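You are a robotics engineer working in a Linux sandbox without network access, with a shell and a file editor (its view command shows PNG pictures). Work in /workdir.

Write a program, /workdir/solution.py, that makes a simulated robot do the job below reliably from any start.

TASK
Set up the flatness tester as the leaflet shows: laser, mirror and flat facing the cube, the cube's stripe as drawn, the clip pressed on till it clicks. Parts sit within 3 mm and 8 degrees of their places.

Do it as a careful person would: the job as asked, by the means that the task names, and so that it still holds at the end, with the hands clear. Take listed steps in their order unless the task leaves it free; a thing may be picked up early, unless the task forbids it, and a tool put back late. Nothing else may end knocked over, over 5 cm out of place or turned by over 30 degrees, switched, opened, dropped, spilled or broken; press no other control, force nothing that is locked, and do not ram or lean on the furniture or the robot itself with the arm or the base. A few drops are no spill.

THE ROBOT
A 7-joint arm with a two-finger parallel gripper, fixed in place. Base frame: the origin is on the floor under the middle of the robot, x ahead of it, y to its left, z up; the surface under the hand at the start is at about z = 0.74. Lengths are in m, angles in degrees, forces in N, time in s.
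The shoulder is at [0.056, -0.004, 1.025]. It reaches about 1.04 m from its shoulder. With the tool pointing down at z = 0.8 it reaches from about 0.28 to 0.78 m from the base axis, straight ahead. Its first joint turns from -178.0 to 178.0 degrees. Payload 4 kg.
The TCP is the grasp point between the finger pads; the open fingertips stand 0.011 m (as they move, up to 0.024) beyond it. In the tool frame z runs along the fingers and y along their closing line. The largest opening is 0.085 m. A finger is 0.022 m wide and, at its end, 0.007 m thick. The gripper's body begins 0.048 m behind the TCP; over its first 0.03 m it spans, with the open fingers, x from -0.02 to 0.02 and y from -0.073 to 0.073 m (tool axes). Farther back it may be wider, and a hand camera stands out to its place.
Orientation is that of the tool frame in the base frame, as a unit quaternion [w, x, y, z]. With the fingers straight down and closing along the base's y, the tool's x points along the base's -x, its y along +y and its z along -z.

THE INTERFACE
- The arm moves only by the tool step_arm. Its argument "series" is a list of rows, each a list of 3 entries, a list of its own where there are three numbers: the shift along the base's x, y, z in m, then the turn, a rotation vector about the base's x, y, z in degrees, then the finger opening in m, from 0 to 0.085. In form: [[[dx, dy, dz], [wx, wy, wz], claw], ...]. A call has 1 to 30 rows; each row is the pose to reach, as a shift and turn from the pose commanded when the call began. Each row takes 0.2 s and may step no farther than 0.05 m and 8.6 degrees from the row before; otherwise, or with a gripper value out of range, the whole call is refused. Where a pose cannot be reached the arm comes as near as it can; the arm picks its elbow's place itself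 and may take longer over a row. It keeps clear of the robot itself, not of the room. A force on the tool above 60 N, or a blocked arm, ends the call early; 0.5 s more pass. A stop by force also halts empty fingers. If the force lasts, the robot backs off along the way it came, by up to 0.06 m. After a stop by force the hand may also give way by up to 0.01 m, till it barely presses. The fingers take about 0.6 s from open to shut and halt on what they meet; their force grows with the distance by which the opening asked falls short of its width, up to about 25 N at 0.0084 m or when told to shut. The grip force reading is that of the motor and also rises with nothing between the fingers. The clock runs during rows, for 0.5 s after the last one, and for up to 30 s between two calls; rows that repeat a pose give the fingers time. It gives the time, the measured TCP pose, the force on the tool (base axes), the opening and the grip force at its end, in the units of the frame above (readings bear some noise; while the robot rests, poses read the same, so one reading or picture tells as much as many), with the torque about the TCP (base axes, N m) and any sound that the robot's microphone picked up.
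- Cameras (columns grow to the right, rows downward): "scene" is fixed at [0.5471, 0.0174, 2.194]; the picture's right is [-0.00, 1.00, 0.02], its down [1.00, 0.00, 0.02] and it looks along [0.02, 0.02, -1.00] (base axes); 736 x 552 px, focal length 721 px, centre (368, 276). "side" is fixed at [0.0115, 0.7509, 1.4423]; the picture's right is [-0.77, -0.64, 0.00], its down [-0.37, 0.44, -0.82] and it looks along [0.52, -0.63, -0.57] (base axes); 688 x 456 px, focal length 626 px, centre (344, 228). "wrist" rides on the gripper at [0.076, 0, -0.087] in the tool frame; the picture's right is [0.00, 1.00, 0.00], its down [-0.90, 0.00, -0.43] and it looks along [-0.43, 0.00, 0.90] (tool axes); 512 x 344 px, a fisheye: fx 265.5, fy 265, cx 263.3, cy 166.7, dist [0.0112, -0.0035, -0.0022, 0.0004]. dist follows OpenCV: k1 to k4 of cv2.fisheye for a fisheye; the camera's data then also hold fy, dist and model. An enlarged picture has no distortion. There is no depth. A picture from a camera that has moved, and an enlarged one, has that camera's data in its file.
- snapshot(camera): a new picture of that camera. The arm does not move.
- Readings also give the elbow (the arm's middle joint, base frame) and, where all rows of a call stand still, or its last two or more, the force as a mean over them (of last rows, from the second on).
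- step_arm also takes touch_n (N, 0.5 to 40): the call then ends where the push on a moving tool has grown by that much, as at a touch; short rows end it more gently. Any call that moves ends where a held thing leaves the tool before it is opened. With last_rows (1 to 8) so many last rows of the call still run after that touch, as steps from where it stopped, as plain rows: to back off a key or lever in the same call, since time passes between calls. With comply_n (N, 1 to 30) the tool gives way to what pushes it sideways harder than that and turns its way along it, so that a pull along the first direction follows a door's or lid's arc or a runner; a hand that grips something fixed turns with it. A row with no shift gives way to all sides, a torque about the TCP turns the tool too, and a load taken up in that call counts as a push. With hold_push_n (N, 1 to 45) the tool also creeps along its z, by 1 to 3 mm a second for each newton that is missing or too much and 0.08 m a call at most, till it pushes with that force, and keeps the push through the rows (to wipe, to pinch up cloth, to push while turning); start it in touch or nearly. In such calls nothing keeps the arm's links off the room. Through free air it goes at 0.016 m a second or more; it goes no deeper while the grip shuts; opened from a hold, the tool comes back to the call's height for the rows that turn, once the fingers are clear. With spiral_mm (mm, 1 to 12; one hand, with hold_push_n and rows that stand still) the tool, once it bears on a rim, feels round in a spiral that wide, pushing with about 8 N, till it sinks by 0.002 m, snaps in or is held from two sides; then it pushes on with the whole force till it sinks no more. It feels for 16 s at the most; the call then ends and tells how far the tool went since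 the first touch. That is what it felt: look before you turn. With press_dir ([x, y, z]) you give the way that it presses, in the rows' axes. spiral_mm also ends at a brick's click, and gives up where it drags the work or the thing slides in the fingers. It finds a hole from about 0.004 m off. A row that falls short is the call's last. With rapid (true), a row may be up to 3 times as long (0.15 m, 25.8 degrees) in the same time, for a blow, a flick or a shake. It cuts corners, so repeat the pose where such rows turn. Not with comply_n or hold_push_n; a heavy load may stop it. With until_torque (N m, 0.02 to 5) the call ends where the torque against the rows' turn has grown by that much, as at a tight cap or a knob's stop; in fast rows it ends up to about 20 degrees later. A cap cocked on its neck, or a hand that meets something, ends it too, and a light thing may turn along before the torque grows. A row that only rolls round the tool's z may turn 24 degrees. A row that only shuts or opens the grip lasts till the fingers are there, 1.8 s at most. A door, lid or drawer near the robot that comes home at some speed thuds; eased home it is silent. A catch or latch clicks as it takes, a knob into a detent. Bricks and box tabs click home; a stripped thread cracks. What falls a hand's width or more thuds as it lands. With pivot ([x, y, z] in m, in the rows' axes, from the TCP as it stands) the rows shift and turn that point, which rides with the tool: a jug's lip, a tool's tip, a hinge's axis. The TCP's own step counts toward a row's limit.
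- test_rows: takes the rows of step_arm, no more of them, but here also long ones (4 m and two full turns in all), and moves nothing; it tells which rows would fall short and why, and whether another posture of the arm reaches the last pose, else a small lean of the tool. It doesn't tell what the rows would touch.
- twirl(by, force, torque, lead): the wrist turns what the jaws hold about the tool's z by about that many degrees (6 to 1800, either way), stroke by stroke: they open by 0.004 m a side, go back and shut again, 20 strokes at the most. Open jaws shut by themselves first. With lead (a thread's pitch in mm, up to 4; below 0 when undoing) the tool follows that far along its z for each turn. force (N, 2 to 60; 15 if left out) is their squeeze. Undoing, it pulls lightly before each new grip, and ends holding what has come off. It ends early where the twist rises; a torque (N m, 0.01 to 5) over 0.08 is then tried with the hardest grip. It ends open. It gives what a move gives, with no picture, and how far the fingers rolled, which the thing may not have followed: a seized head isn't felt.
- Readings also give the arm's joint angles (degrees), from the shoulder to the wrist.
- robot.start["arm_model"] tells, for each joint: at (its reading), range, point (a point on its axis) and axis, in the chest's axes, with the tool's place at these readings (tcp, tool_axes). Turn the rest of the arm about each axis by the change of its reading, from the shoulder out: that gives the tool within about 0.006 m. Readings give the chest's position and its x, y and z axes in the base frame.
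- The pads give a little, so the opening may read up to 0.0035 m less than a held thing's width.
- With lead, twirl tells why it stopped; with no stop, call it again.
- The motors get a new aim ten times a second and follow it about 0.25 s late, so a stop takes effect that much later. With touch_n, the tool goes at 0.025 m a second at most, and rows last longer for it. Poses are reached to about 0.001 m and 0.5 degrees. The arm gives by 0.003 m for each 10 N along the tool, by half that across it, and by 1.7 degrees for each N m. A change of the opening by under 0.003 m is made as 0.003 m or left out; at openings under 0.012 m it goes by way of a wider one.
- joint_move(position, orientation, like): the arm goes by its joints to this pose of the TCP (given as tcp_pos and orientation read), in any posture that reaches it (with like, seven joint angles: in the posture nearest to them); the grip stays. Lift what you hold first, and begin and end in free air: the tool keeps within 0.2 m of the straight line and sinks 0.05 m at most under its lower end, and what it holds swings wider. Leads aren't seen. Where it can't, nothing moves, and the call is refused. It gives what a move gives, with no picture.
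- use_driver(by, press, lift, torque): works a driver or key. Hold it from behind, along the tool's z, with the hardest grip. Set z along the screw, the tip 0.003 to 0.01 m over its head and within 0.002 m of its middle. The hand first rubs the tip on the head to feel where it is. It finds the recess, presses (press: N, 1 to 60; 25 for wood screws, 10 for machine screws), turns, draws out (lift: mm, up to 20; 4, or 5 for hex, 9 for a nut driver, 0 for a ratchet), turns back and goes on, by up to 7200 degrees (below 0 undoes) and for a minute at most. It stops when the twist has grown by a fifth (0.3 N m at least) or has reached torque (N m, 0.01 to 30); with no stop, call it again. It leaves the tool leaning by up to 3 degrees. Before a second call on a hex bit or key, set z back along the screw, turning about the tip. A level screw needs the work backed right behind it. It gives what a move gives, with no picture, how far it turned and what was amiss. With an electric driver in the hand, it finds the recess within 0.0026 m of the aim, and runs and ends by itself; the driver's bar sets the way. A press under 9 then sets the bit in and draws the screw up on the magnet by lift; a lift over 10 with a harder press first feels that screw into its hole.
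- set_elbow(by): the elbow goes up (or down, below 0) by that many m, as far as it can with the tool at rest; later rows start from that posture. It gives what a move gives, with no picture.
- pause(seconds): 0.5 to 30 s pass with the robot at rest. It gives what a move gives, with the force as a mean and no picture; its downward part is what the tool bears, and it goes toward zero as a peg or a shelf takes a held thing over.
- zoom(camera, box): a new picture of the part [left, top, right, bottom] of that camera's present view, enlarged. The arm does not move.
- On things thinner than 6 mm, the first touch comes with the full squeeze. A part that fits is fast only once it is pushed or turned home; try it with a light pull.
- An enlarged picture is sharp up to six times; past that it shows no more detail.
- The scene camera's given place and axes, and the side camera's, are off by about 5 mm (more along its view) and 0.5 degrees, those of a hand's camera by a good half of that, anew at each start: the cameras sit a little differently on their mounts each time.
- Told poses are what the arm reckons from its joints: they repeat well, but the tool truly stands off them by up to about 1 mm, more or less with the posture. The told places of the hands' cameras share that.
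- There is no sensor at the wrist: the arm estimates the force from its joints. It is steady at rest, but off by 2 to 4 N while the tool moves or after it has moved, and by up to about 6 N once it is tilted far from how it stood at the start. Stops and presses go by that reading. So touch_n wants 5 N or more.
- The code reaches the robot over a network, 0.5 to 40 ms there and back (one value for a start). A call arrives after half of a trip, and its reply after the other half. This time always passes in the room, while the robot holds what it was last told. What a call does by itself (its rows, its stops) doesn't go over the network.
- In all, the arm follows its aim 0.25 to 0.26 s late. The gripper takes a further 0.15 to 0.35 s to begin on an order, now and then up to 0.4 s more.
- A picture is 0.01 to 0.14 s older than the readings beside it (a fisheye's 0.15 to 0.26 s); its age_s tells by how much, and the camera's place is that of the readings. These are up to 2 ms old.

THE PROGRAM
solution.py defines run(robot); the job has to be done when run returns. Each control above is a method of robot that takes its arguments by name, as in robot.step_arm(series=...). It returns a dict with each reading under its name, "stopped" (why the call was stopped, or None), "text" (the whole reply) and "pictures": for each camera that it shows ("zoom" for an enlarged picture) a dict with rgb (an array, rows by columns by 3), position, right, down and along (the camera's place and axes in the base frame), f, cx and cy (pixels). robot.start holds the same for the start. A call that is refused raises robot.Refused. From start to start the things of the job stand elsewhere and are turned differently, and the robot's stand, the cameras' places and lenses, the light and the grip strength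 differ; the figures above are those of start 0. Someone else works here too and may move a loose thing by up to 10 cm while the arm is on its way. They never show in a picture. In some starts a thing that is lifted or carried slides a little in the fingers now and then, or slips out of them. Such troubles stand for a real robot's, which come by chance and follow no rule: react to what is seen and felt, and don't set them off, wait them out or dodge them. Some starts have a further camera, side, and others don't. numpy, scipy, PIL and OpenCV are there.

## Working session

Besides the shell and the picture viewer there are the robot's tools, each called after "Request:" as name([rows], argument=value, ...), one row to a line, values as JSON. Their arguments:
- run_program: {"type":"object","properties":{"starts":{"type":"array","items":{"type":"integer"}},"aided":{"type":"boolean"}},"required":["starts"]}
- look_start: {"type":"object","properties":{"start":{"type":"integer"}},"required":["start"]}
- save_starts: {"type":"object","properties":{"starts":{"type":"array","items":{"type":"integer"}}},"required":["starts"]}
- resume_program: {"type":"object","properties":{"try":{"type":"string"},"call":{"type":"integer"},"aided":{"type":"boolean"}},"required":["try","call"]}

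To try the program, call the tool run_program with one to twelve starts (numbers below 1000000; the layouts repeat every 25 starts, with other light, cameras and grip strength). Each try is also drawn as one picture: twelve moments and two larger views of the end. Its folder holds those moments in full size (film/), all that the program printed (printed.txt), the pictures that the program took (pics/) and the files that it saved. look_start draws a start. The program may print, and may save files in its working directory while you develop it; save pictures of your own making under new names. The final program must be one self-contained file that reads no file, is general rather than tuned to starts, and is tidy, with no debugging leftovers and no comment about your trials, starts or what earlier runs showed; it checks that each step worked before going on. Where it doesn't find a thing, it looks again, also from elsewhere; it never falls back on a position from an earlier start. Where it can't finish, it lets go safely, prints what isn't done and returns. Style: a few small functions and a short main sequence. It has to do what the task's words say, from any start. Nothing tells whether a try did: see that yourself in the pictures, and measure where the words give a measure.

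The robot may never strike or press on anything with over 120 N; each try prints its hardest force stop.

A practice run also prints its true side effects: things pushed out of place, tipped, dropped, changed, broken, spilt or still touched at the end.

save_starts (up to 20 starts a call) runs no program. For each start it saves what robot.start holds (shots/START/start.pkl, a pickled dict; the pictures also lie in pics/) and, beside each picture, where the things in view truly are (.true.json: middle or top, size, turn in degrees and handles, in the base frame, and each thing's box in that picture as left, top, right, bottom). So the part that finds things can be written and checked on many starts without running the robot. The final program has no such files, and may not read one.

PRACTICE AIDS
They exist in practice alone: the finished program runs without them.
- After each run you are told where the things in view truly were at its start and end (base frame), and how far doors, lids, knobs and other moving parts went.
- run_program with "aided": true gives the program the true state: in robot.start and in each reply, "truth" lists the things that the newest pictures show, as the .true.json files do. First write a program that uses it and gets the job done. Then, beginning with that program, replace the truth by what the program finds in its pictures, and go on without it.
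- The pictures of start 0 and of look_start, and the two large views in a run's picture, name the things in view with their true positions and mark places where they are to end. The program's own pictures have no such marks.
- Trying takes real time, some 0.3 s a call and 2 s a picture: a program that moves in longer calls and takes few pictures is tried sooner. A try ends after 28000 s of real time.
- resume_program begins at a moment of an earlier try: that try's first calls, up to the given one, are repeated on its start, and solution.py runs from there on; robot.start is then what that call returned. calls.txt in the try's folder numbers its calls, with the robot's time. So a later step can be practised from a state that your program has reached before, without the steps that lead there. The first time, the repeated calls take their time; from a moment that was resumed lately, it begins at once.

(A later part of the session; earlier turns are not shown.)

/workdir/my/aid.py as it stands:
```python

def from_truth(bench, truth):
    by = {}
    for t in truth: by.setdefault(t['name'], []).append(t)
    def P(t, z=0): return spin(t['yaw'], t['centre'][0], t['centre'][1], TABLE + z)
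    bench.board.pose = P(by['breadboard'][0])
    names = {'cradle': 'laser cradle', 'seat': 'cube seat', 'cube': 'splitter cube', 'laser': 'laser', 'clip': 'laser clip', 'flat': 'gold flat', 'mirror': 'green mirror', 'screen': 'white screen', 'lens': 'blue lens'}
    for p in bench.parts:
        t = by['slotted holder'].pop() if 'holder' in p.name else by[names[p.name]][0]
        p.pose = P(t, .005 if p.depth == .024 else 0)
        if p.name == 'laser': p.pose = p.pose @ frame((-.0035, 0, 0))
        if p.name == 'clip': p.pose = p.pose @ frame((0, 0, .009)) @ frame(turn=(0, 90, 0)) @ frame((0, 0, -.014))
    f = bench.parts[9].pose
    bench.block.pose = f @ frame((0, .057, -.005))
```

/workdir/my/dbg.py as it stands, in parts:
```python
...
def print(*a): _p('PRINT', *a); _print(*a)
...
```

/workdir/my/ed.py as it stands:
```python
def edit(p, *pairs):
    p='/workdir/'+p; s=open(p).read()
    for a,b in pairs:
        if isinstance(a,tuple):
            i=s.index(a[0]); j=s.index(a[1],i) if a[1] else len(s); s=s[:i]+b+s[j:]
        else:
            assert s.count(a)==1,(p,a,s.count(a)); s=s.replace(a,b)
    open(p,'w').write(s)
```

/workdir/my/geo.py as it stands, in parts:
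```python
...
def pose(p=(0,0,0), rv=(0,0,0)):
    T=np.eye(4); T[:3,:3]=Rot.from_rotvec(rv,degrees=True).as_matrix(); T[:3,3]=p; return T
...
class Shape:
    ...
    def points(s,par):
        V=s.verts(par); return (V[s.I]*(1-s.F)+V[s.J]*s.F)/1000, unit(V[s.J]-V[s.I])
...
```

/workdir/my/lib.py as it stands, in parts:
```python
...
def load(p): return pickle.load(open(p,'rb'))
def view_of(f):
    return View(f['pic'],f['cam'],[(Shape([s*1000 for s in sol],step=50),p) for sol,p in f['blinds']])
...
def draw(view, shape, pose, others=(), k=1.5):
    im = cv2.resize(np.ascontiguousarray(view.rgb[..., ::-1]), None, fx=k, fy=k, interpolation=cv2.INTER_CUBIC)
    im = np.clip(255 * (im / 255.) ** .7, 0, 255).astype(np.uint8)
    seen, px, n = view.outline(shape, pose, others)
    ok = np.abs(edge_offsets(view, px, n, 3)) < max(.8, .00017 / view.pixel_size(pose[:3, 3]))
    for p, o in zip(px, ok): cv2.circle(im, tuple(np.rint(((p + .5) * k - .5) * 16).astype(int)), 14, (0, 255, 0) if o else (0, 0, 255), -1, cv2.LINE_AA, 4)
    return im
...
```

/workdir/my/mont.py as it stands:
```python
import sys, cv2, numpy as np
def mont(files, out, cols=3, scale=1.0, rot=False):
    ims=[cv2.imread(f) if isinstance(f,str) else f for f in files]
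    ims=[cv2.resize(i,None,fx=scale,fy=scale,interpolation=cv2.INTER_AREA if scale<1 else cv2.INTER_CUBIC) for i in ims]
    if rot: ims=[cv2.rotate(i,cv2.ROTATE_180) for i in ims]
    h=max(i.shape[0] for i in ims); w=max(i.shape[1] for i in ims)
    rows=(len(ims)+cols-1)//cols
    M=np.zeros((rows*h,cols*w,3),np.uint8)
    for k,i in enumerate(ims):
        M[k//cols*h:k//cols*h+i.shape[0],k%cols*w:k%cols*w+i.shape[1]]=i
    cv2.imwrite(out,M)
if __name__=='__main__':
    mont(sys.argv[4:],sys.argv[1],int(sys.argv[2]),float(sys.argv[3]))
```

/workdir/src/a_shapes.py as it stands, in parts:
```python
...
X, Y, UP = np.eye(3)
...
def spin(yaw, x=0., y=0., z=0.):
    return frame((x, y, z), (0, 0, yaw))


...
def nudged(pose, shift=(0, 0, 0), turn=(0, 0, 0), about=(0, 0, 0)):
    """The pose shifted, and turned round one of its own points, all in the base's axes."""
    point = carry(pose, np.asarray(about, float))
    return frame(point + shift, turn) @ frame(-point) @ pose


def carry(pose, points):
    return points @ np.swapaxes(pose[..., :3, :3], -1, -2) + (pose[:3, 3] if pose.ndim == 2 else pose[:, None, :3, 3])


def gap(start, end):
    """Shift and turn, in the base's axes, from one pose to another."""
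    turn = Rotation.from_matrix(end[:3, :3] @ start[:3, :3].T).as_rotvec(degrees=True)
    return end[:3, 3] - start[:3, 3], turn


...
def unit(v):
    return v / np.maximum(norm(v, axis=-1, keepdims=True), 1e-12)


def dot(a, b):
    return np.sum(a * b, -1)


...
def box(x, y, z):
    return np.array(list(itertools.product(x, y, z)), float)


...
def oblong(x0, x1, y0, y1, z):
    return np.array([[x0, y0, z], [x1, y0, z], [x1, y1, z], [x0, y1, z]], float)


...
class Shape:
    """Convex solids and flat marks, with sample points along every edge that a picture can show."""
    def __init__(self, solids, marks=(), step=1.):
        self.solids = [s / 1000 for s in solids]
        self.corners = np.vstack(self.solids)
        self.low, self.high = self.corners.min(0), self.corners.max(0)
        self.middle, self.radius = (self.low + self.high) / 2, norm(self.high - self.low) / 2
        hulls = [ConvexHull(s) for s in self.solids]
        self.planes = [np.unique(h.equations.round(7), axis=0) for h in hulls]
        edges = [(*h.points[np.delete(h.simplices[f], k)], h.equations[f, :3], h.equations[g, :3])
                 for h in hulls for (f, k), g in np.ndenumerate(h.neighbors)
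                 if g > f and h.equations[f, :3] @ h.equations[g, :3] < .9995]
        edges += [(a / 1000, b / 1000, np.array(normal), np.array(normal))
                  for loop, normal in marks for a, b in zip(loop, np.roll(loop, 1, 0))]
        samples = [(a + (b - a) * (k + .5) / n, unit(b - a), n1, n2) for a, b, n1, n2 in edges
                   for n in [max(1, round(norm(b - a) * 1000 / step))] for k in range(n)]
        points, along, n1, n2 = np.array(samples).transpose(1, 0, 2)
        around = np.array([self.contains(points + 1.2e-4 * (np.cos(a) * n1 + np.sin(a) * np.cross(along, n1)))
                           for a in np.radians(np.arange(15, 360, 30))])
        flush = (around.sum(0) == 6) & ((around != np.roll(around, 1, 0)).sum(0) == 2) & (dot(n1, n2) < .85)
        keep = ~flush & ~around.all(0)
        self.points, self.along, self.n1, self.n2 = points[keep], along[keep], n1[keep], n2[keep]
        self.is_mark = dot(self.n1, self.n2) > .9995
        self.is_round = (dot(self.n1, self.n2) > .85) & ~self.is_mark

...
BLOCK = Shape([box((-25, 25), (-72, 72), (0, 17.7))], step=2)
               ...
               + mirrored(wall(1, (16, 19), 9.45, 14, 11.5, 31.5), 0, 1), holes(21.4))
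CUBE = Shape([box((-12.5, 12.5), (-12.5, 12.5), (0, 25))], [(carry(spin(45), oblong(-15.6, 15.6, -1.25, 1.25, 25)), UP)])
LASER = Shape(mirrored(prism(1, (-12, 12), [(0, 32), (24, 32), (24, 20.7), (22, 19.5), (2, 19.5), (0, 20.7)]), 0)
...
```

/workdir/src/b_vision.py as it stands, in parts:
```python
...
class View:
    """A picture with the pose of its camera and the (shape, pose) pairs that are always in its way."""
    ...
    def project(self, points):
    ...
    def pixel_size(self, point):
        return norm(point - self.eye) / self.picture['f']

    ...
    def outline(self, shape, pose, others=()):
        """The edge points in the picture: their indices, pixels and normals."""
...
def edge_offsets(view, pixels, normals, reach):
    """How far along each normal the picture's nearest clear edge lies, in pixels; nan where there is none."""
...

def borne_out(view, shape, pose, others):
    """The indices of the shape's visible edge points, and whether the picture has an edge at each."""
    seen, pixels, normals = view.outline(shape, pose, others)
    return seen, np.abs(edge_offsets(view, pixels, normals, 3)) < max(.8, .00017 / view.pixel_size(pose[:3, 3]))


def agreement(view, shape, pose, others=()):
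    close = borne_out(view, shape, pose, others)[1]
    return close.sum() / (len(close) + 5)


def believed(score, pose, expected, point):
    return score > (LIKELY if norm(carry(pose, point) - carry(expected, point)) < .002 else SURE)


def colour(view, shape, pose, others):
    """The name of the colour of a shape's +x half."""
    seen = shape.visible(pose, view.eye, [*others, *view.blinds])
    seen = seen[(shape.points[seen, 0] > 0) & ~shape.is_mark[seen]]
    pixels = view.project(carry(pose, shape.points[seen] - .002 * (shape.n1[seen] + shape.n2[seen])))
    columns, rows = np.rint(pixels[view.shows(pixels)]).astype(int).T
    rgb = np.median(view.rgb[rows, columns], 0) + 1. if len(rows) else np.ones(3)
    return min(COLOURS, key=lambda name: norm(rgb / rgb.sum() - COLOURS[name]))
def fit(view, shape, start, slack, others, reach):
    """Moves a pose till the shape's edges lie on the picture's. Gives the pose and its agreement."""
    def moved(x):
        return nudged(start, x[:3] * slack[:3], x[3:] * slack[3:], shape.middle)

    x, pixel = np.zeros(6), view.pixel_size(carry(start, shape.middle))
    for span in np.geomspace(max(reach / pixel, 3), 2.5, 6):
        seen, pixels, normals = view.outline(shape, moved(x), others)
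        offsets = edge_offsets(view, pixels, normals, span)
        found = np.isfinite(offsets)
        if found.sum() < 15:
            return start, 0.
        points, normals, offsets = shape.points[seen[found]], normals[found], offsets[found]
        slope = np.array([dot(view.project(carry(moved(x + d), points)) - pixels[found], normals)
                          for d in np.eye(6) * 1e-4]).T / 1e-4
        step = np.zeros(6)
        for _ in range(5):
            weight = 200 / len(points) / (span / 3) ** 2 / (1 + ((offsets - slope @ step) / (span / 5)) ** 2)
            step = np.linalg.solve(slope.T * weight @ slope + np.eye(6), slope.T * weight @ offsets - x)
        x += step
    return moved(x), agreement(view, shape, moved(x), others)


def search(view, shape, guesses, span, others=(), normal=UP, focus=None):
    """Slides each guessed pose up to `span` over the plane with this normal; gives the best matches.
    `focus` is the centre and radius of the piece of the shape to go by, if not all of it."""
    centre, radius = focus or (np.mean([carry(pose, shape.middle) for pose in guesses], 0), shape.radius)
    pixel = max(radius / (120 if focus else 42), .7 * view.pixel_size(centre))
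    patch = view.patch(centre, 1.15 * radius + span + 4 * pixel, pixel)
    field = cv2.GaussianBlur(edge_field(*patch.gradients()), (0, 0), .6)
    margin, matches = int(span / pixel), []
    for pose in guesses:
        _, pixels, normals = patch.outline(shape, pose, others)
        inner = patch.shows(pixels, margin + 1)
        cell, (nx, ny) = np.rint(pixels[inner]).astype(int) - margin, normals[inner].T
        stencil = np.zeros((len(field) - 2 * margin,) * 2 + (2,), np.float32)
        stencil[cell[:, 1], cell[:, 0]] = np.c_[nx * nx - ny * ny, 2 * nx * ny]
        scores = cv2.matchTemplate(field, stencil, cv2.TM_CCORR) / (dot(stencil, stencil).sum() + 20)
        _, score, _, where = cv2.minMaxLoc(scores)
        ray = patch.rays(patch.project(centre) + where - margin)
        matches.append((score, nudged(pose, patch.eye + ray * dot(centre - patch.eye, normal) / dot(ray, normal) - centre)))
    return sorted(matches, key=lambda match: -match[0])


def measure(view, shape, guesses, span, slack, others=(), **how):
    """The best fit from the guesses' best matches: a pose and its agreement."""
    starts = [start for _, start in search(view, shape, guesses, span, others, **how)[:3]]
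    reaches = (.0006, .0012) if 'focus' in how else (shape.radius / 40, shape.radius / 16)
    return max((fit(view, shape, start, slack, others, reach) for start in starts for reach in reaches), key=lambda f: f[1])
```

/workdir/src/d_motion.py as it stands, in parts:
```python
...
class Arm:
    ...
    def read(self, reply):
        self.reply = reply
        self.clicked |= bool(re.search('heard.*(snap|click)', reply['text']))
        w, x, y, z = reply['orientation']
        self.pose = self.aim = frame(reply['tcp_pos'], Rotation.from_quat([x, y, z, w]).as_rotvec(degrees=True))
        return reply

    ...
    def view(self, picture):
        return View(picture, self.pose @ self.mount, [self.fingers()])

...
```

```bash
cd /workdir; cp -r src src_v2; cat > my/t17.py <<'E'
exec(open('/workdir/my/lib.py').read())
# cube cap thickness, block slots
import collections
acc=collections.defaultdict(list)
for s in (3,4,5,6):
    for f in load(f'runs/013_start{s}/fits.pkl'):
        if f['name']=='CUBE' and f['score']>.8 and abs(f['pose'][2,2])>.99:
            v=view_of(f); P=f['pose']
            if P[2,2]<0: continue
            for a in range(4):
                Q=P@spin(90*a); e=carry(inv(Q),v.eye)
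                if e[1]>-.03: continue
                zs=np.arange(19,27,.1); pts=np.array([[[x,-12.5,z] for x in np.arange(-8,8.1,1)] for z in zs])/1000
                px=v.project(carry(Q,pts.reshape(-1,3))).reshape(len(zs),-1,2).astype(np.float32)
                g=cv2.remap(v.rgb,px,None,cv2.INTER_LINEAR).mean((1,2)); d=np.gradient(g); k=d[:55].argmin()
                print(s,f['n'],'%.1f'%zs[k],end=' | ')
print()
ims=[]
for s in (3,4):
    for f in load(f'runs/013_start{s}/fits.pkl'):
        if f['name']=='BLOCK' and f['score']>.85: ims.append(draw(view_of(f),BLOCK,f['pose'])); break
for f in load(f'runs/013_start4/fits.pkl'):
    if f['name']=='CUBE' and f['caller']=='measure_held': ims.append(draw(view_of(f),CUBE,f['pose'])); break
mont(ims,'/tmp/m.png',3,.62)
E
python3 my/t17.py 2>&1 | cut -c1-600
```

```text
3 44 22.9 | 3 64 22.8 | 3 67 22.9 | 3 101 22.7 | 3 172 22.8 | 3 201 22.8 | 3 230 22.8 | 3 260 22.8 | 3 286 22.9 | 3 321 22.8 | 3 348 22.7 | 3 374 22.8 | 3 398 22.7 | 3 423 22.8 | 3 447 22.7 | 4 18 24.4 | 4 38 22.8 | 4 41 23.2 | 4 75 23.0 | 4 136 23.0 | 5 56 22.9 | 5 85 22.5 | 5 110 22.3 | 5 142 22.5 | 5 167 23.0 | 5 170 22.9 | 5 201 22.8 | 5 258 22.9 | 6 30 22.8 | 6 62 23.1 | 6 62 23.3 | 6 77 23.0 | 6 80 22.9 | 6 156 22.2 | 6 156 22.5 | 6 171 22.3 | 6 171 22.5 | 
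```

View /tmp/m.png

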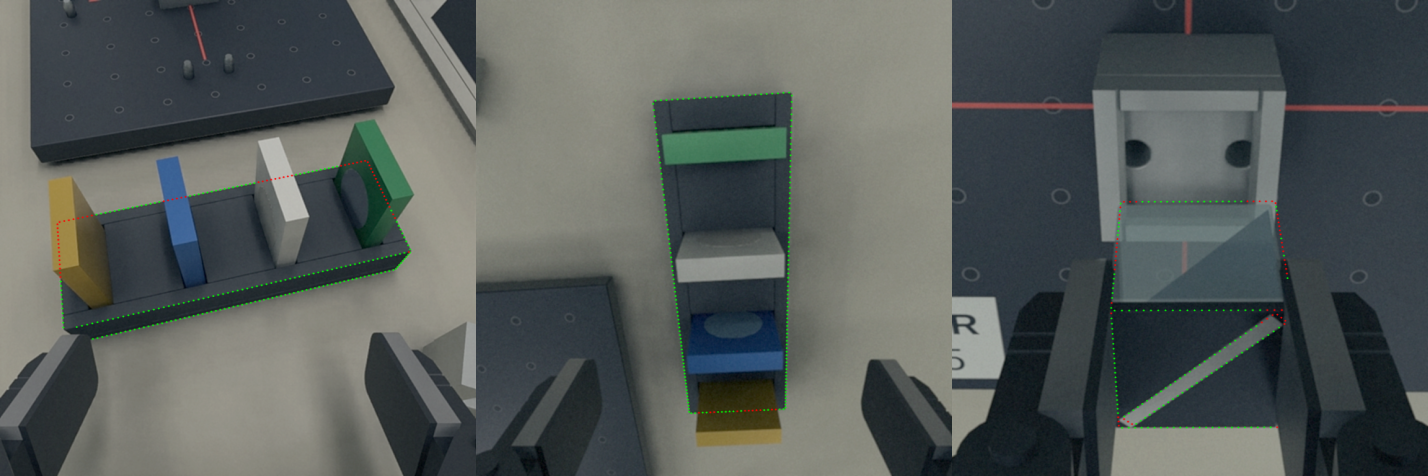

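```bash
cd /workdir; python3 - <<'E'
exec(open('my/ed.py').read())
edit('src/a_shapes.py',
 ("CUBE = Shape([box((-12.5, 12.5), (-12.5, 12.5), (0, 25))], [(carry(spin(45), oblong(-15.6, 15.6, -1.25, 1.25, 25)), UP)])",
  "STRIPE = (carry(spin(45), oblong(-15.6, 15.6, -1.25, 1.25, 25)), UP)\n"
  "CAP = [(carry(spin(turn), box([12.55], (-12.5, 12.5), [22.85])), carry(spin(turn), X)) for turn in (0, 90, 180, 270)]\n"
  "CUBE = Shape([box((-12.5, 12.5), (-12.5, 12.5), (0, 25))], [STRIPE, *CAP])"),
 ("for loop, normal in marks for a, b in zip(loop, np.roll(loop, 1, 0))]", "for loop, normal in marks for a, b in list(zip(loop, np.roll(loop, 1, 0)))[len(loop) == 2:]]"))
edit('src/b_vision.py',
 ("def believed(", '''def evidence(view, shape, pose, others=()):
    """Unlike the agreement, this grows with the number of edges in sight, so it can rank rival poses."""
    close = borne_out(view, shape, pose, others)[1]
    return close.sum() - .5 * (~close).sum()


def believed('''),
 ('''    """Moves a pose till the shape's edges lie on the picture's. Gives the pose and its agreement."""''', '''    """Moves a pose till the shape's edges lie on the picture's."""'''),
 ("return start, 0.", "return start"),
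 ("return moved(x), agreement(view, shape, moved(x), others)", "return moved(x)"),
 (("def measure(", None), '''def measure(view, shape, guesses, span, slack, others=(), **how):
    """The best fit from the guesses' best matches."""
    starts = [start for _, start in search(view, shape, guesses, span, others, **how)[:3]]
    reaches = (.0006, .0012) if 'focus' in how else (shape.radius / 40, shape.radius / 16)
    fits = [fit(view, shape, start, slack, others, reach) for start in starts for reach in reaches]
    return max(fits, key=lambda pose: evidence(view, shape, pose, others))
'''))
E
cat > my/t18.py <<'E'
exec(open('/workdir/my/lib.py').read())
np.set_printoptions(precision=1)
STILL=np.array([.0003,.0003,.0003,.1,.1,.1]); SLID=np.array([.005,.0003,.005,.1,8,.1])
ims={}
for s in (0,3,4,5,6,11):
    out=[]; last=-5
    for f in load(f'runs/013_start{s}/fits.pkl'):
        if f['caller']!='measure_held': continue
        if s==11 and f['n']>70: break
        sh=globals()[f['name']]; tool=f['blinds'][0][1]; v=view_of(f)
        v=View(v.picture,inv(tool)@v.pose,[(v.blinds[0][0],np.eye(4))]); a=inv(tool)@f['start']
        t=time.time()
        still=measure(v,sh,[a],.002,STILL,normal=X)
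        slid=measure(v,sh,[nudged(a,turn=Y*k,about=sh.middle) for k in range(-45,46,5)],.016,SLID,normal=X)
        def d(b): x=(carry(b,sh.middle)-carry(a,sh.middle))*1000; return '%.2f/%d(%.1f %.1f %.0f)'%(agreement(v,sh,b),evidence(v,sh,b),x[0],x[2],gap(a,b)[1][1])
        out.append('%d%s %s %s'%(f['n'],f['name'][:4],d(still),d(slid)))
        ims[s,f['n']]=(draw(v,sh,still),draw(v,sh,slid))
    print(s,' | '.join(out),'%.1fs'%(time.time()-t))
mont([i for k in ((0,90),(3,80),(4,53)) for i in ims[k]],'/tmp/m.png',3,.62)
E
python3 my/t18.py
```

```text
0 81CRAD 0.80/406(0.1 -0.1 0) 0.79/400(0.2 -0.2 0) | 85SEAT 0.74/334(-0.3 -1.3 -0) 0.66/114(1.2 -21.4 38) | 90CUBE 0.37/18(0.0 2.8 0) 0.45/45(-0.4 15.8 21) | 91CUBE 0.37/18(0.0 2.8 0) 0.45/45(-0.4 15.8 21) | 136SEAT 0.78/113(-0.3 0.6 -0) 0.88/138(-0.7 1.7 0) | 140SEAT 0.66/72(0.3 -0.9 0) 0.84/160(0.6 -3.4 -3) | 142SEAT 0.78/82(-0.2 0.4 -0) 0.82/151(-1.5 -3.3 -10) | 143SEAT 0.83/154(-0.0 0.0 0) 0.85/162(-0.1 0.1 0) 0.2s
3 56CRAD 0.76/389(0.1 -0.1 -0) 0.75/383(0.1 -0.1 -0) | 61SEAT 0.51/158(0.4 1.4 0) 0.79/385(1.4 -0.3 -0) | 65CUBE 0.51/70(0.3 -1.5 0) 0.71/142(-0.2 -0.3 1) | 69LASE 0.60/140(-0.6 -2.7 0) 0.79/246(-2.1 -1.1 -0) | 75CLIP 0.77/203(-0.1 0.9 0) 0.79/215(0.0 0.7 0) | 80CLIP 0.63/65(-0.3 0.0 0) 0.83/117(0.0 6.7 16) 0.2s
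4 31CRAD 0.73/357(-0.6 0.6 0) 0.74/363(-0.6 0.6 0) | 35SEAT 0.72/314(-0.5 0.3 -0) 0.75/346(-1.0 0.8 -1) | 39CUBE 0.57/92(0.6 -2.3 -0) 0.76/152(-1.6 0.5 0) | 44LASE 0.59/167(-0.1 0.4 -0) 0.72/255(0.1 0.1 -1) | 49CLIP 0.53/74(0.2 2.2 0) 0.71/140(1.4 -0.3 -0) | 53CLIP 0.55/96(0.0 0.8 -0) 0.61/130(0.6 -0.1 -0) | 61CLIP 0.67/109(-0.1 0.1 -0) 0.78/205(-0.6 -1.4 -10) | 62CLIP 0.70/143(-0.1 0.1 -0) 0.83/231(-0.5 -1.6 -10) | 86CLIP 0.71/98(0.2 -1.3 0) 0.82/123(0.4 -1.2 1) | 90CLIP 0.65/124(0.2 -0.4 0) 0.65/122(0.3 -0.5 0) | 98HOLD 0.65/311(0.3 0.4 0) 0.71/360(0.5 0.3 0) | 102HOLD 0.56/224(0.4 -0.5 -0) 0.73/402(1.2 -1.8 -0) | 107HOLD 0.72/391(0.0 -0.0 -0) 0.75/418(0.0 -0.0 -0) | 112HOLD 0.44/107(0.5 1.8 0) 0.65/304(1.4 0.7 0) | 116FACE 0.57/75(-0.0 0.2 -0) 0.67/101(-1.3 1.9 0) | 120FACE 0.36/9(-0.0 -1.2 -0) 0.41/26(-0.5 0.6 -1) | 124CLEA 0.68/153(0.6 -0.3 -0) 0.68/154(0.9 -0.9 -0) | 129CLEA 0.68/153(0.6 -0.4 0) 0.67/148(0.7 -0.6 -0) 0.2s
5 160CRAD 0.78/361(-0.3 0.1 -0) 0.78/355(-0.3 0.1 -0) | 164SEAT 0.78/368(-0.1 -1.5 -0) 0.78/376(-0.2 -1.5 -0) | 168CUBE 0.77/164(-0.3 -0.0 0) 0.75/158(0.1 -0.4 -0) | 172LASE 0.74/256(0.4 -0.0 -0) 0.73/254(0.6 -0.2 -0) | 178CLIP 0.71/86(-0.7 0.1 -0) 0.83/109(0.2 4.7 14) | 212CLIP 0.27/-22(-0.0 0.9 0) 0.41/38(3.0 -1.5 21) | 214CLIP 0.45/53(0.2 -0.2 0) 0.60/129(1.2 -1.3 17) | 221HOLD 0.49/154(0.4 0.5 0) 0.78/449(1.8 -1.6 -0) | 226HOLD 0.70/352(-0.3 -0.5 -0) 0.72/370(-0.4 -0.4 -0) | 231HOLD 0.73/362(-0.3 -2.3 0) 0.72/358(-0.1 -2.3 1) | 236HOLD 0.66/269(-0.8 1.0 0) 0.70/300(-1.0 1.3 -0) | 240FACE 0.66/98(-0.0 -0.1 -0) 0.76/127(-1.0 1.1 -0) | 244FACE 0.71/111(-0.7 0.8 -0) 0.72/114(-0.8 0.9 -0) | 248CLEA 0.66/143(0.5 -0.0 0) 0.65/140(0.5 -0.0 0) | 252CLEA 0.75/184(0.1 0.1 0) 0.74/181(0.0 0.2 0) 0.2s
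6 43CRAD 0.78/403(-0.5 0.0 0) 0.78/404(-0.5 0.0 0) | 74SEAT 0.80/401(-1.1 -1.0 -0) 0.81/408(-1.2 -0.8 -0) | 78CUBE 0.66/136(0.3 -0.7 0) 0.82/184(0.6 -0.6 1) | 82LASE 0.81/284(0.3 -0.1 -0) 0.81/284(0.3 -0.1 -0) | 88LASE 0.67/222(0.7 0.0 -0) 0.66/217(0.7 -0.2 -0) | 94CLIP 0.57/111(0.4 2.6 -0) 0.68/155(2.1 1.4 1) | 102HOLD 0.72/392(0.8 -1.0 -0) 0.80/466(0.9 -1.3 -1) | 107HOLD 0.76/387(-0.6 -0.0 0) 0.76/388(-0.6 0.0 0) | 111HOLD 0.69/213(0.3 1.9 -0) 0.77/259(1.8 0.1 0) | 115HOLD 0.29/-40(-0.7 -2.4 -0) 0.73/351(-2.5 -2.2 -0) | 119FACE 0.67/114(-0.2 -0.8 -0) 0.56/69(-0.9 -1.0 2) | 123FACE 0.67/101(0.2 -0.8 -0) 0.60/80(-1.1 1.2 -0) | 127CLEA 0.55/101(0.2 0.1 0) 0.63/130(-0.8 1.8 1) | 131CLEA 0.58/110(0.3 -1.3 0) 0.61/120(0.1 -1.0 0) 0.2s
11 29CRAD 0.75/399(-0.8 0.7 -0) 0.77/425(-0.9 0.9 -0) | 62CRAD 0.74/390(0.1 0.2 -0) 0.75/400(0.1 0.2 -0) | 67SEAT 0.49/40(-0.5 2.5 0) 0.54/52(1.1 1.1 1) | 68SEAT 0.49/40(-0.5 2.5 0) 0.54/52(1.1 1.1 1) 0.2s
```

View /tmp/m.png

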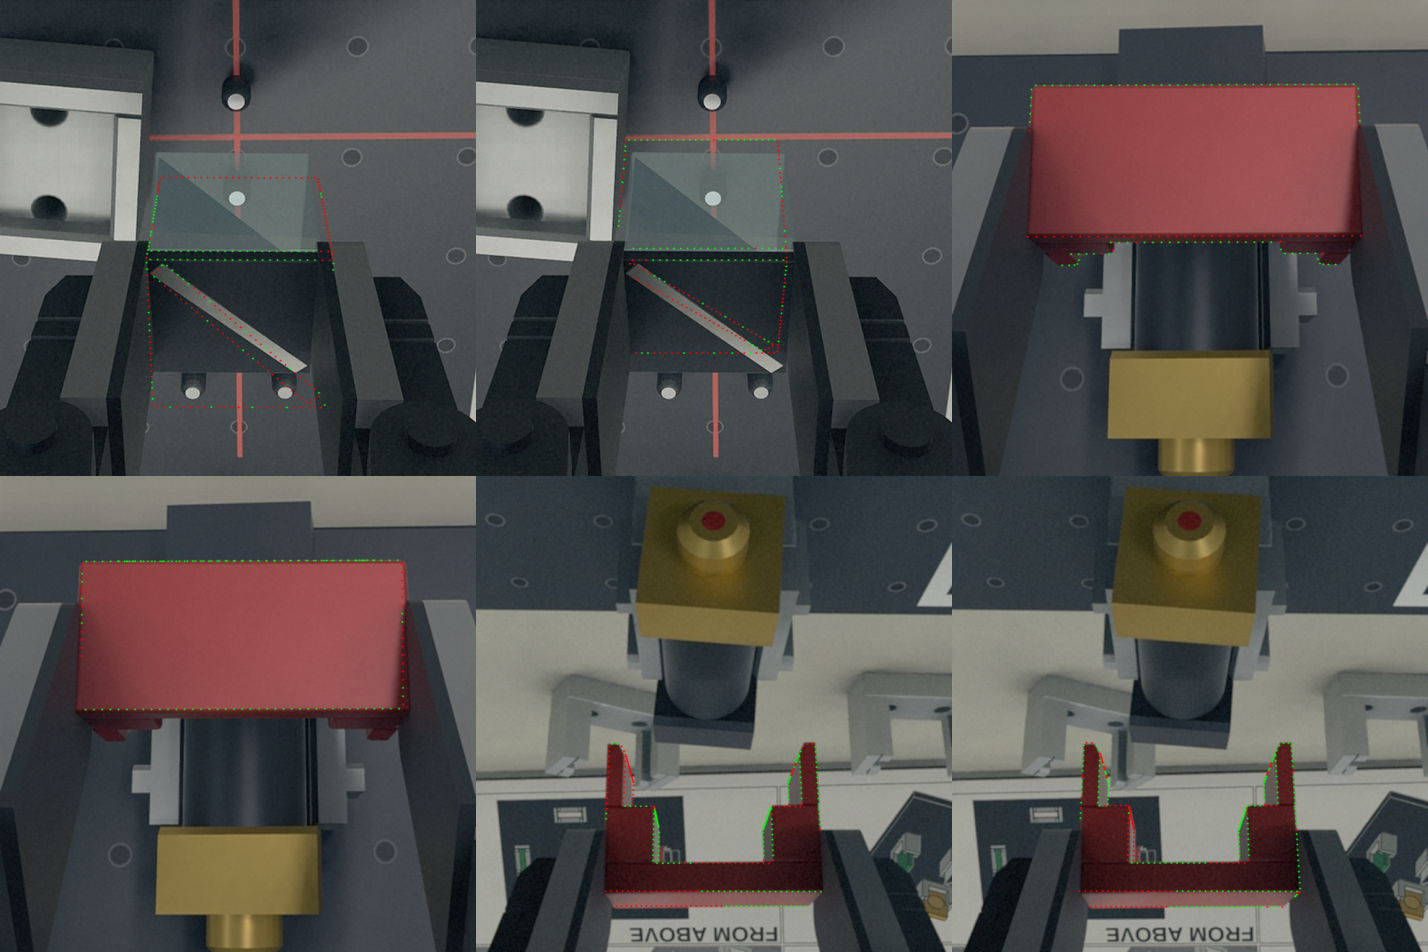

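```bash
cd /workdir; python3 - <<'E'
exec(open('my/ed.py').read())
edit('src/b_vision.py',
 (("def borne_out(", "def believed("), '''def borne_out(view, shape, pose, others):
    """For each spot of the picture where the shape should show an edge, whether it does."""
    seen, pixels, normals = view.outline(shape, pose, others)
    pixel, to_eye = view.pixel_size(pose[:3, 3]), carry(inv(pose), view.eye) - shape.points[seen]
    bevel = (dot(to_eye, shape.n1[seen]) > 0) & (dot(to_eye, shape.n2[seen]) > 0) & ~shape.is_mark[seen]
    close = abs(edge_offsets(view, pixels, normals, max(3, .0006 / pixel))) < np.maximum(.8, (.00018 + .00015 * bevel) / pixel)
    spots = np.unique(np.rint(pixels / max(1.5, .0008 / pixel)) @ (1, 1j), return_inverse=True)[1]
    return np.bincount(spots, close) > 0


def agreement(view, shape, pose, others=()):
    close = borne_out(view, shape, pose, others)
    return close.sum() / (len(close) + 5)


def evidence(view, shape, pose, others=()):
    """Unlike the agreement, this grows with the length of the edges in sight, so it can rank rival poses."""
    close = borne_out(view, shape, pose, others)
    return close.sum() - .5 * (~close).sum()


'''),
 ('''    """Slides each guessed pose up to `span` over the plane with this normal; gives the best matches.
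    `focus` is the centre and radius of the piece of the shape to go by, if not all of it."""''',
  '''    """Slides each guessed pose over the plane with this normal, up to `span` (or, given two, across and down
    the picture); gives the best matches. `focus` is the centre and radius of a piece of the shape to go by."""'''),
 ("1.15 * radius + span + 4 * pixel", "1.15 * radius + np.max(span) + 4 * pixel"),
 ("margin, matches = int(span / pixel), []", "margin, matches = (np.ones(2) * span / pixel).astype(int), []"),
 ("np.zeros((len(field) - 2 * margin,) * 2 + (2,), np.float32)", "np.zeros((*(len(field) - 2 * margin[::-1]), 2), np.float32)"))
edit('my/lib.py', ("< max(.8, .00017 / view.pixel_size(pose[:3, 3]))","< max(.8, .00025 / view.pixel_size(pose[:3, 3]))"))
E
cat > my/t18.py <<'E'
exec(open('/workdir/my/lib.py').read())
np.set_printoptions(precision=1)
SQ=np.array([.005,.0005,.005,.1,.1,.1]); SLID=np.array([.005,.0005,.005,.1,4,.1])
ims={}
for s in (0,3,4,5,6,11):
    out=[]; last=-5
    for f in load(f'runs/013_start{s}/fits.pkl'):
        if f['caller']!='measure_held': continue
        if s==11 and f['n']>70: break
        sh=globals()[f['name']]; tool=f['blinds'][0][1]; v=view_of(f)
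        v=View(v.picture,inv(tool)@v.pose,[(v.blinds[0][0],np.eye(4))]); a=inv(tool)@f['start']
        t=time.time(); sight=unit(carry(a,sh.middle)-v.eye)
        G=lambda turns:[nudged(a,sight*d,Y*k,sh.middle) for k in turns for d in np.arange(-.003,.016,.003)]
        still=measure(v,sh,G([0]),(.002,.014),SQ,normal=sight)
        slid=measure(v,sh,G(range(-45,46,5)),(.002,.014),SLID,normal=sight)
        def d(b): x=(carry(b,sh.middle)-carry(a,sh.middle))*1000; return '%.2f/%d(%.1f %.1f %.0f)'%(agreement(v,sh,b),evidence(v,sh,b),x[0],x[2],gap(a,b)[1][1])
        same=norm(gap(still,slid)[1])<1.5 and norm(gap(still,slid)[0])<.001
        out.append('%d%s %s %s'%(f['n'],f['name'][:4],d(still),'=' if same else d(slid)))
        ims[s,f['n']]=(draw(v,sh,still),draw(v,sh,slid))
    print(s,' | '.join(out),'%.1fs'%(time.time()-t))
mont([ims[0,90][0],ims[4,61][1],ims[5,214][1],ims[4,120][0],ims[6,119][0],ims[11,67][0]],'/tmp/m.png',3,.62)
E
python3 my/t18.py
```

```text
0 81CRAD 0.82/395(0.1 -0.1 0) = | 85SEAT 0.85/406(-0.6 -1.0 -0) 0.66/83(-18.2 7.5 38) | 90CUBE 0.39/22(1.5 9.1 0) 0.76/149(-0.4 11.1 13) | 91CUBE 0.39/22(1.5 9.1 0) 0.76/149(-0.4 11.1 13) | 136SEAT 0.88/123(0.2 0.4 0) 0.88/116(-0.7 1.7 0) | 140SEAT 0.69/81(1.0 -2.2 0) 0.78/105(-0.2 -2.1 -4) | 142SEAT 0.80/84(-0.2 0.4 -0) 0.74/82(-1.5 -3.3 -10) | 143SEAT 0.79/96(-0.7 1.6 0) = 0.5s
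3 56CRAD 0.80/393(0.1 -0.1 -0) = | 61SEAT 0.84/383(1.4 -0.4 -0) = | 65CUBE 0.75/156(-0.2 -0.5 0) 0.82/174(-1.0 1.1 1) | 69LASE 0.80/225(-2.0 -1.2 -0) = | 75CLIP 0.84/206(-0.0 0.8 0) = | 80CLIP 0.63/69(-2.0 2.9 0) 0.81/94(0.0 6.7 16) 0.6s
4 31CRAD 0.78/364(-0.6 0.6 0) = | 35SEAT 0.77/341(-0.7 0.4 -0) = | 39CUBE 0.80/162(-1.7 0.6 0) = | 44LASE 0.71/234(0.0 0.2 -0) = | 49CLIP 0.73/141(1.5 -0.4 -0) = | 53CLIP 0.70/146(0.6 -0.1 -0) = | 61CLIP 0.72/130(0.1 0.6 0) 0.83/197(-0.6 -1.4 -10) | 62CLIP 0.77/147(0.2 0.5 0) 0.92/230(-0.5 -1.6 -10) | 86CLIP 0.84/117(0.0 -0.9 0) 0.74/104(-0.5 -0.9 -3) | 90CLIP 0.79/138(0.3 -0.6 0) = | 98HOLD 0.71/345(0.4 0.3 0) = | 102HOLD 0.76/391(1.2 -1.7 -0) = | 107HOLD 0.77/395(0.0 -0.0 -0) = | 112HOLD 0.72/337(1.4 0.7 0) 0.43/57(-5.9 7.4 46) | 116FACE 0.75/113(-1.3 1.9 0) = | 120FACE 0.43/26(-0.9 1.1 -0) 0.41/22(-3.4 4.3 5) | 124CLEA 0.70/148(0.8 -0.6 -0) = | 129CLEA 0.68/139(0.7 -0.6 -0) = 0.6s
5 160CRAD 0.87/415(-0.3 0.1 -0) = | 164SEAT 0.83/381(-0.1 -1.5 -0) = | 168CUBE 0.83/179(-0.4 0.2 0) = | 172LASE 0.77/256(0.5 -0.2 -0) = | 178CLIP 0.79/101(-1.2 0.8 -0) 0.71/82(1.6 4.3 18) | 212CLIP 0.41/32(0.4 0.2 0) 0.54/81(3.0 -1.5 21) | 214CLIP 0.54/83(-0.0 0.1 -0) 0.72/157(1.3 -1.3 17) | 221HOLD 0.83/447(1.8 -1.6 -0) = | 226HOLD 0.73/360(-0.4 -0.4 -0) = | 231HOLD 0.77/373(-0.3 -2.3 -0) = | 236HOLD 0.79/303(-1.0 1.3 -0) = | 240FACE 0.72/107(-1.1 1.3 -0) = | 244FACE 0.76/117(-1.0 1.2 -0) = | 248CLEA 0.68/140(0.6 -0.1 0) = | 252CLEA 0.74/162(0.1 0.1 0) = 0.6s
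6 43CRAD 0.81/389(-0.5 0.0 0) = | 74SEAT 0.89/421(-1.2 -0.8 -0) = | 78CUBE 0.72/138(0.8 -0.9 0) = | 82LASE 0.82/276(0.3 -0.2 -0) = | 88LASE 0.69/221(0.7 -0.1 -0) = | 94CLIP 0.71/151(1.9 1.1 -0) = | 102HOLD 0.79/401(0.9 -1.2 -0) = | 107HOLD 0.79/398(-0.6 0.0 0) = | 111HOLD 0.80/229(1.7 0.3 0) 0.58/111(3.1 -0.4 6) | 115HOLD 0.81/373(-2.5 -2.2 -0) = | 119FACE 0.78/113(-1.5 1.0 0) 0.39/12(-16.5 3.3 -24) | 123FACE 0.65/83(0.1 -0.7 -0) 0.64/79(-1.1 1.2 -0) | 127CLEA 0.66/133(-1.1 1.6 -0) = | 131CLEA 0.58/102(0.3 -1.3 0) = 0.6s
11 29CRAD 0.85/448(-0.9 0.9 -0) = | 62CRAD 0.81/381(0.1 0.2 -0) = | 67SEAT 0.78/105(-4.7 7.7 -0) = | 68SEAT 0.78/105(-4.7 7.7 -0) = 0.6s
```

View /tmp/m.png

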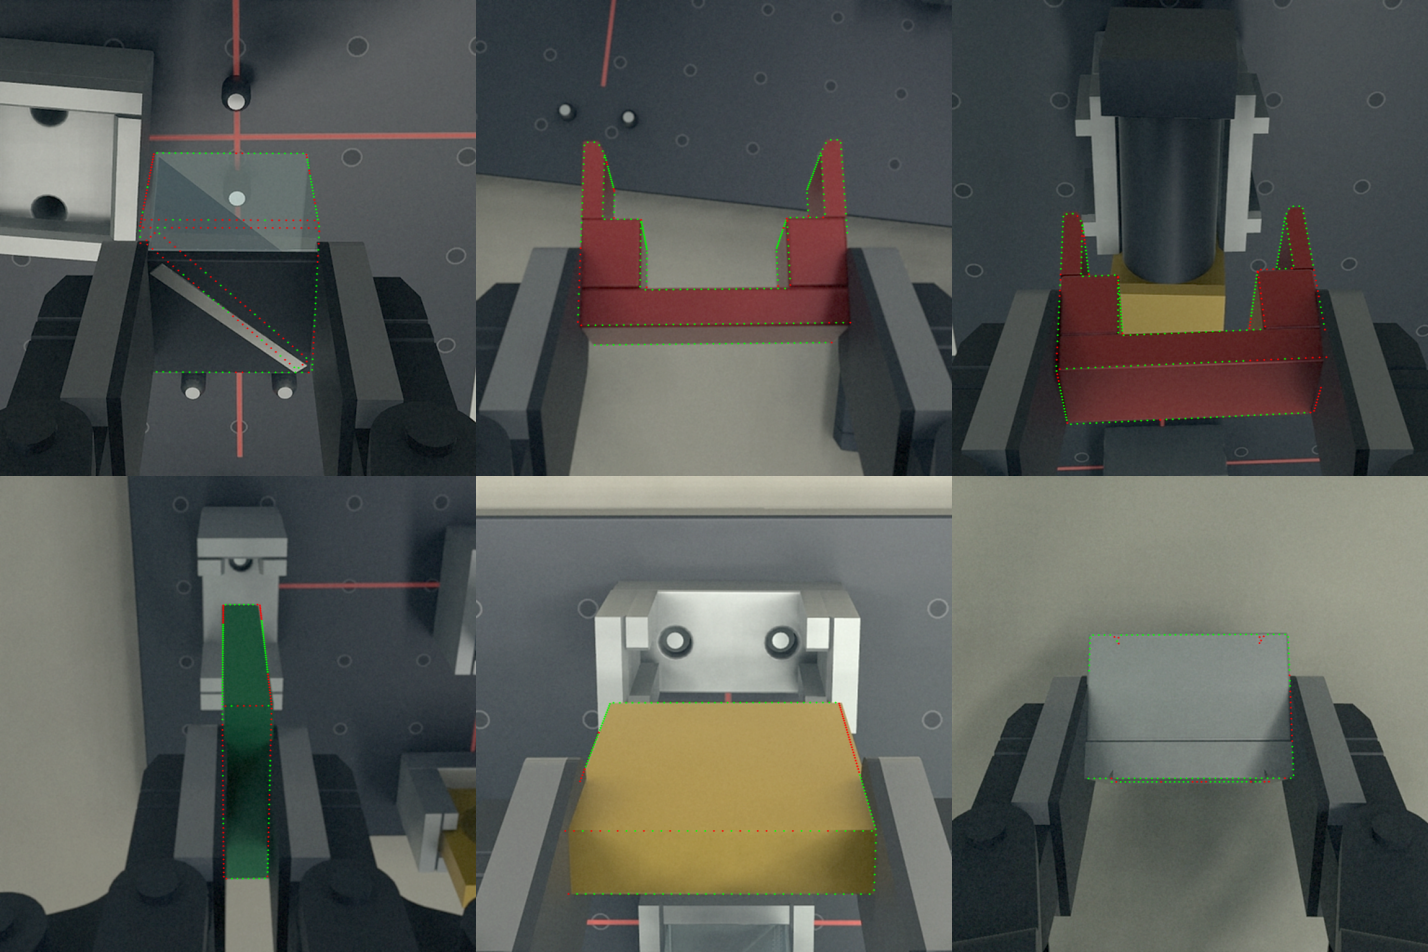

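```bash
cd /workdir; cat > my/t19.py <<'E'
exec(open('/workdir/my/lib.py').read())
np.set_printoptions(precision=1)
SQ=np.array([.005,.0005,.005,.1,.1,.1]); ims=[]
for s,n in ((3,80),(5,178)):
    f=[f for f in load(f'runs/013_start{s}/fits.pkl') if f['n']==n][0]
    sh=globals()[f['name']]; tool=f['blinds'][0][1]; v=view_of(f)
    v=View(v.picture,inv(tool)@v.pose,[(v.blinds[0][0],np.eye(4))]); a=inv(tool)@f['start']; sight=unit(carry(a,sh.middle)-v.eye)
    for k in range(-6,21,2):
        b=measure(v,sh,[nudged(a,sight*d,Y*k,sh.middle) for d in np.arange(-.003,.016,.003)],(.002,.014),SQ,normal=sight)
        x=(carry(b,sh.middle)-carry(a,sh.middle))*1000; print('%.2f/%d(%.1f %.1f %.0f)'%(agreement(v,sh,b),evidence(v,sh,b),x[0],x[2],gap(a,b)[1][1]),end=' ')
        if k==0: ims.append(draw(v,sh,b,k=2.5)[150:800,100:1200])
    print(v.rgb.shape, v.pixel_size(a[:3,3]))
mont(ims,'/tmp/m.png',1,.9)
E
python3 my/t19.py
```

```text
0.54/61(-2.4 0.9 -6) 0.67/86(-1.0 -0.3 -4) 0.60/61(-1.3 1.1 -2) 0.63/69(-2.0 2.9 0) 0.66/72(-1.6 3.3 2) 0.68/79(-1.6 4.1 4) 0.64/70(-1.7 5.1 6) 0.84/98(-1.5 5.7 8) 0.80/80(-1.3 6.1 10) 0.80/81(-1.0 6.5 12) 0.80/81(-0.6 6.7 14) 0.80/81(-0.0 6.7 16) 0.77/87(-0.5 8.1 18) 0.63/65(-0.2 8.4 20) (512, 512, 3) 0.00013352423258049747
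0.56/58(1.4 -6.5 -6) 0.78/105(-0.8 -1.4 -4) 0.77/100(-0.9 -0.5 -2) 0.79/101(-1.2 0.8 -0) 0.77/97(-1.4 2.0 2) 0.78/93(-1.4 2.7 4) 0.80/93(-1.4 3.6 6) 0.88/90(-1.1 3.9 8) 0.89/90(-0.8 4.3 10) 0.90/92(-0.4 4.5 12) 0.81/80(0.1 4.6 14) 0.78/91(0.6 4.7 16) 0.65/64(-0.3 6.6 18) 0.75/91(2.2 4.0 20) (512, 512, 3) 0.00013273444890367966
```

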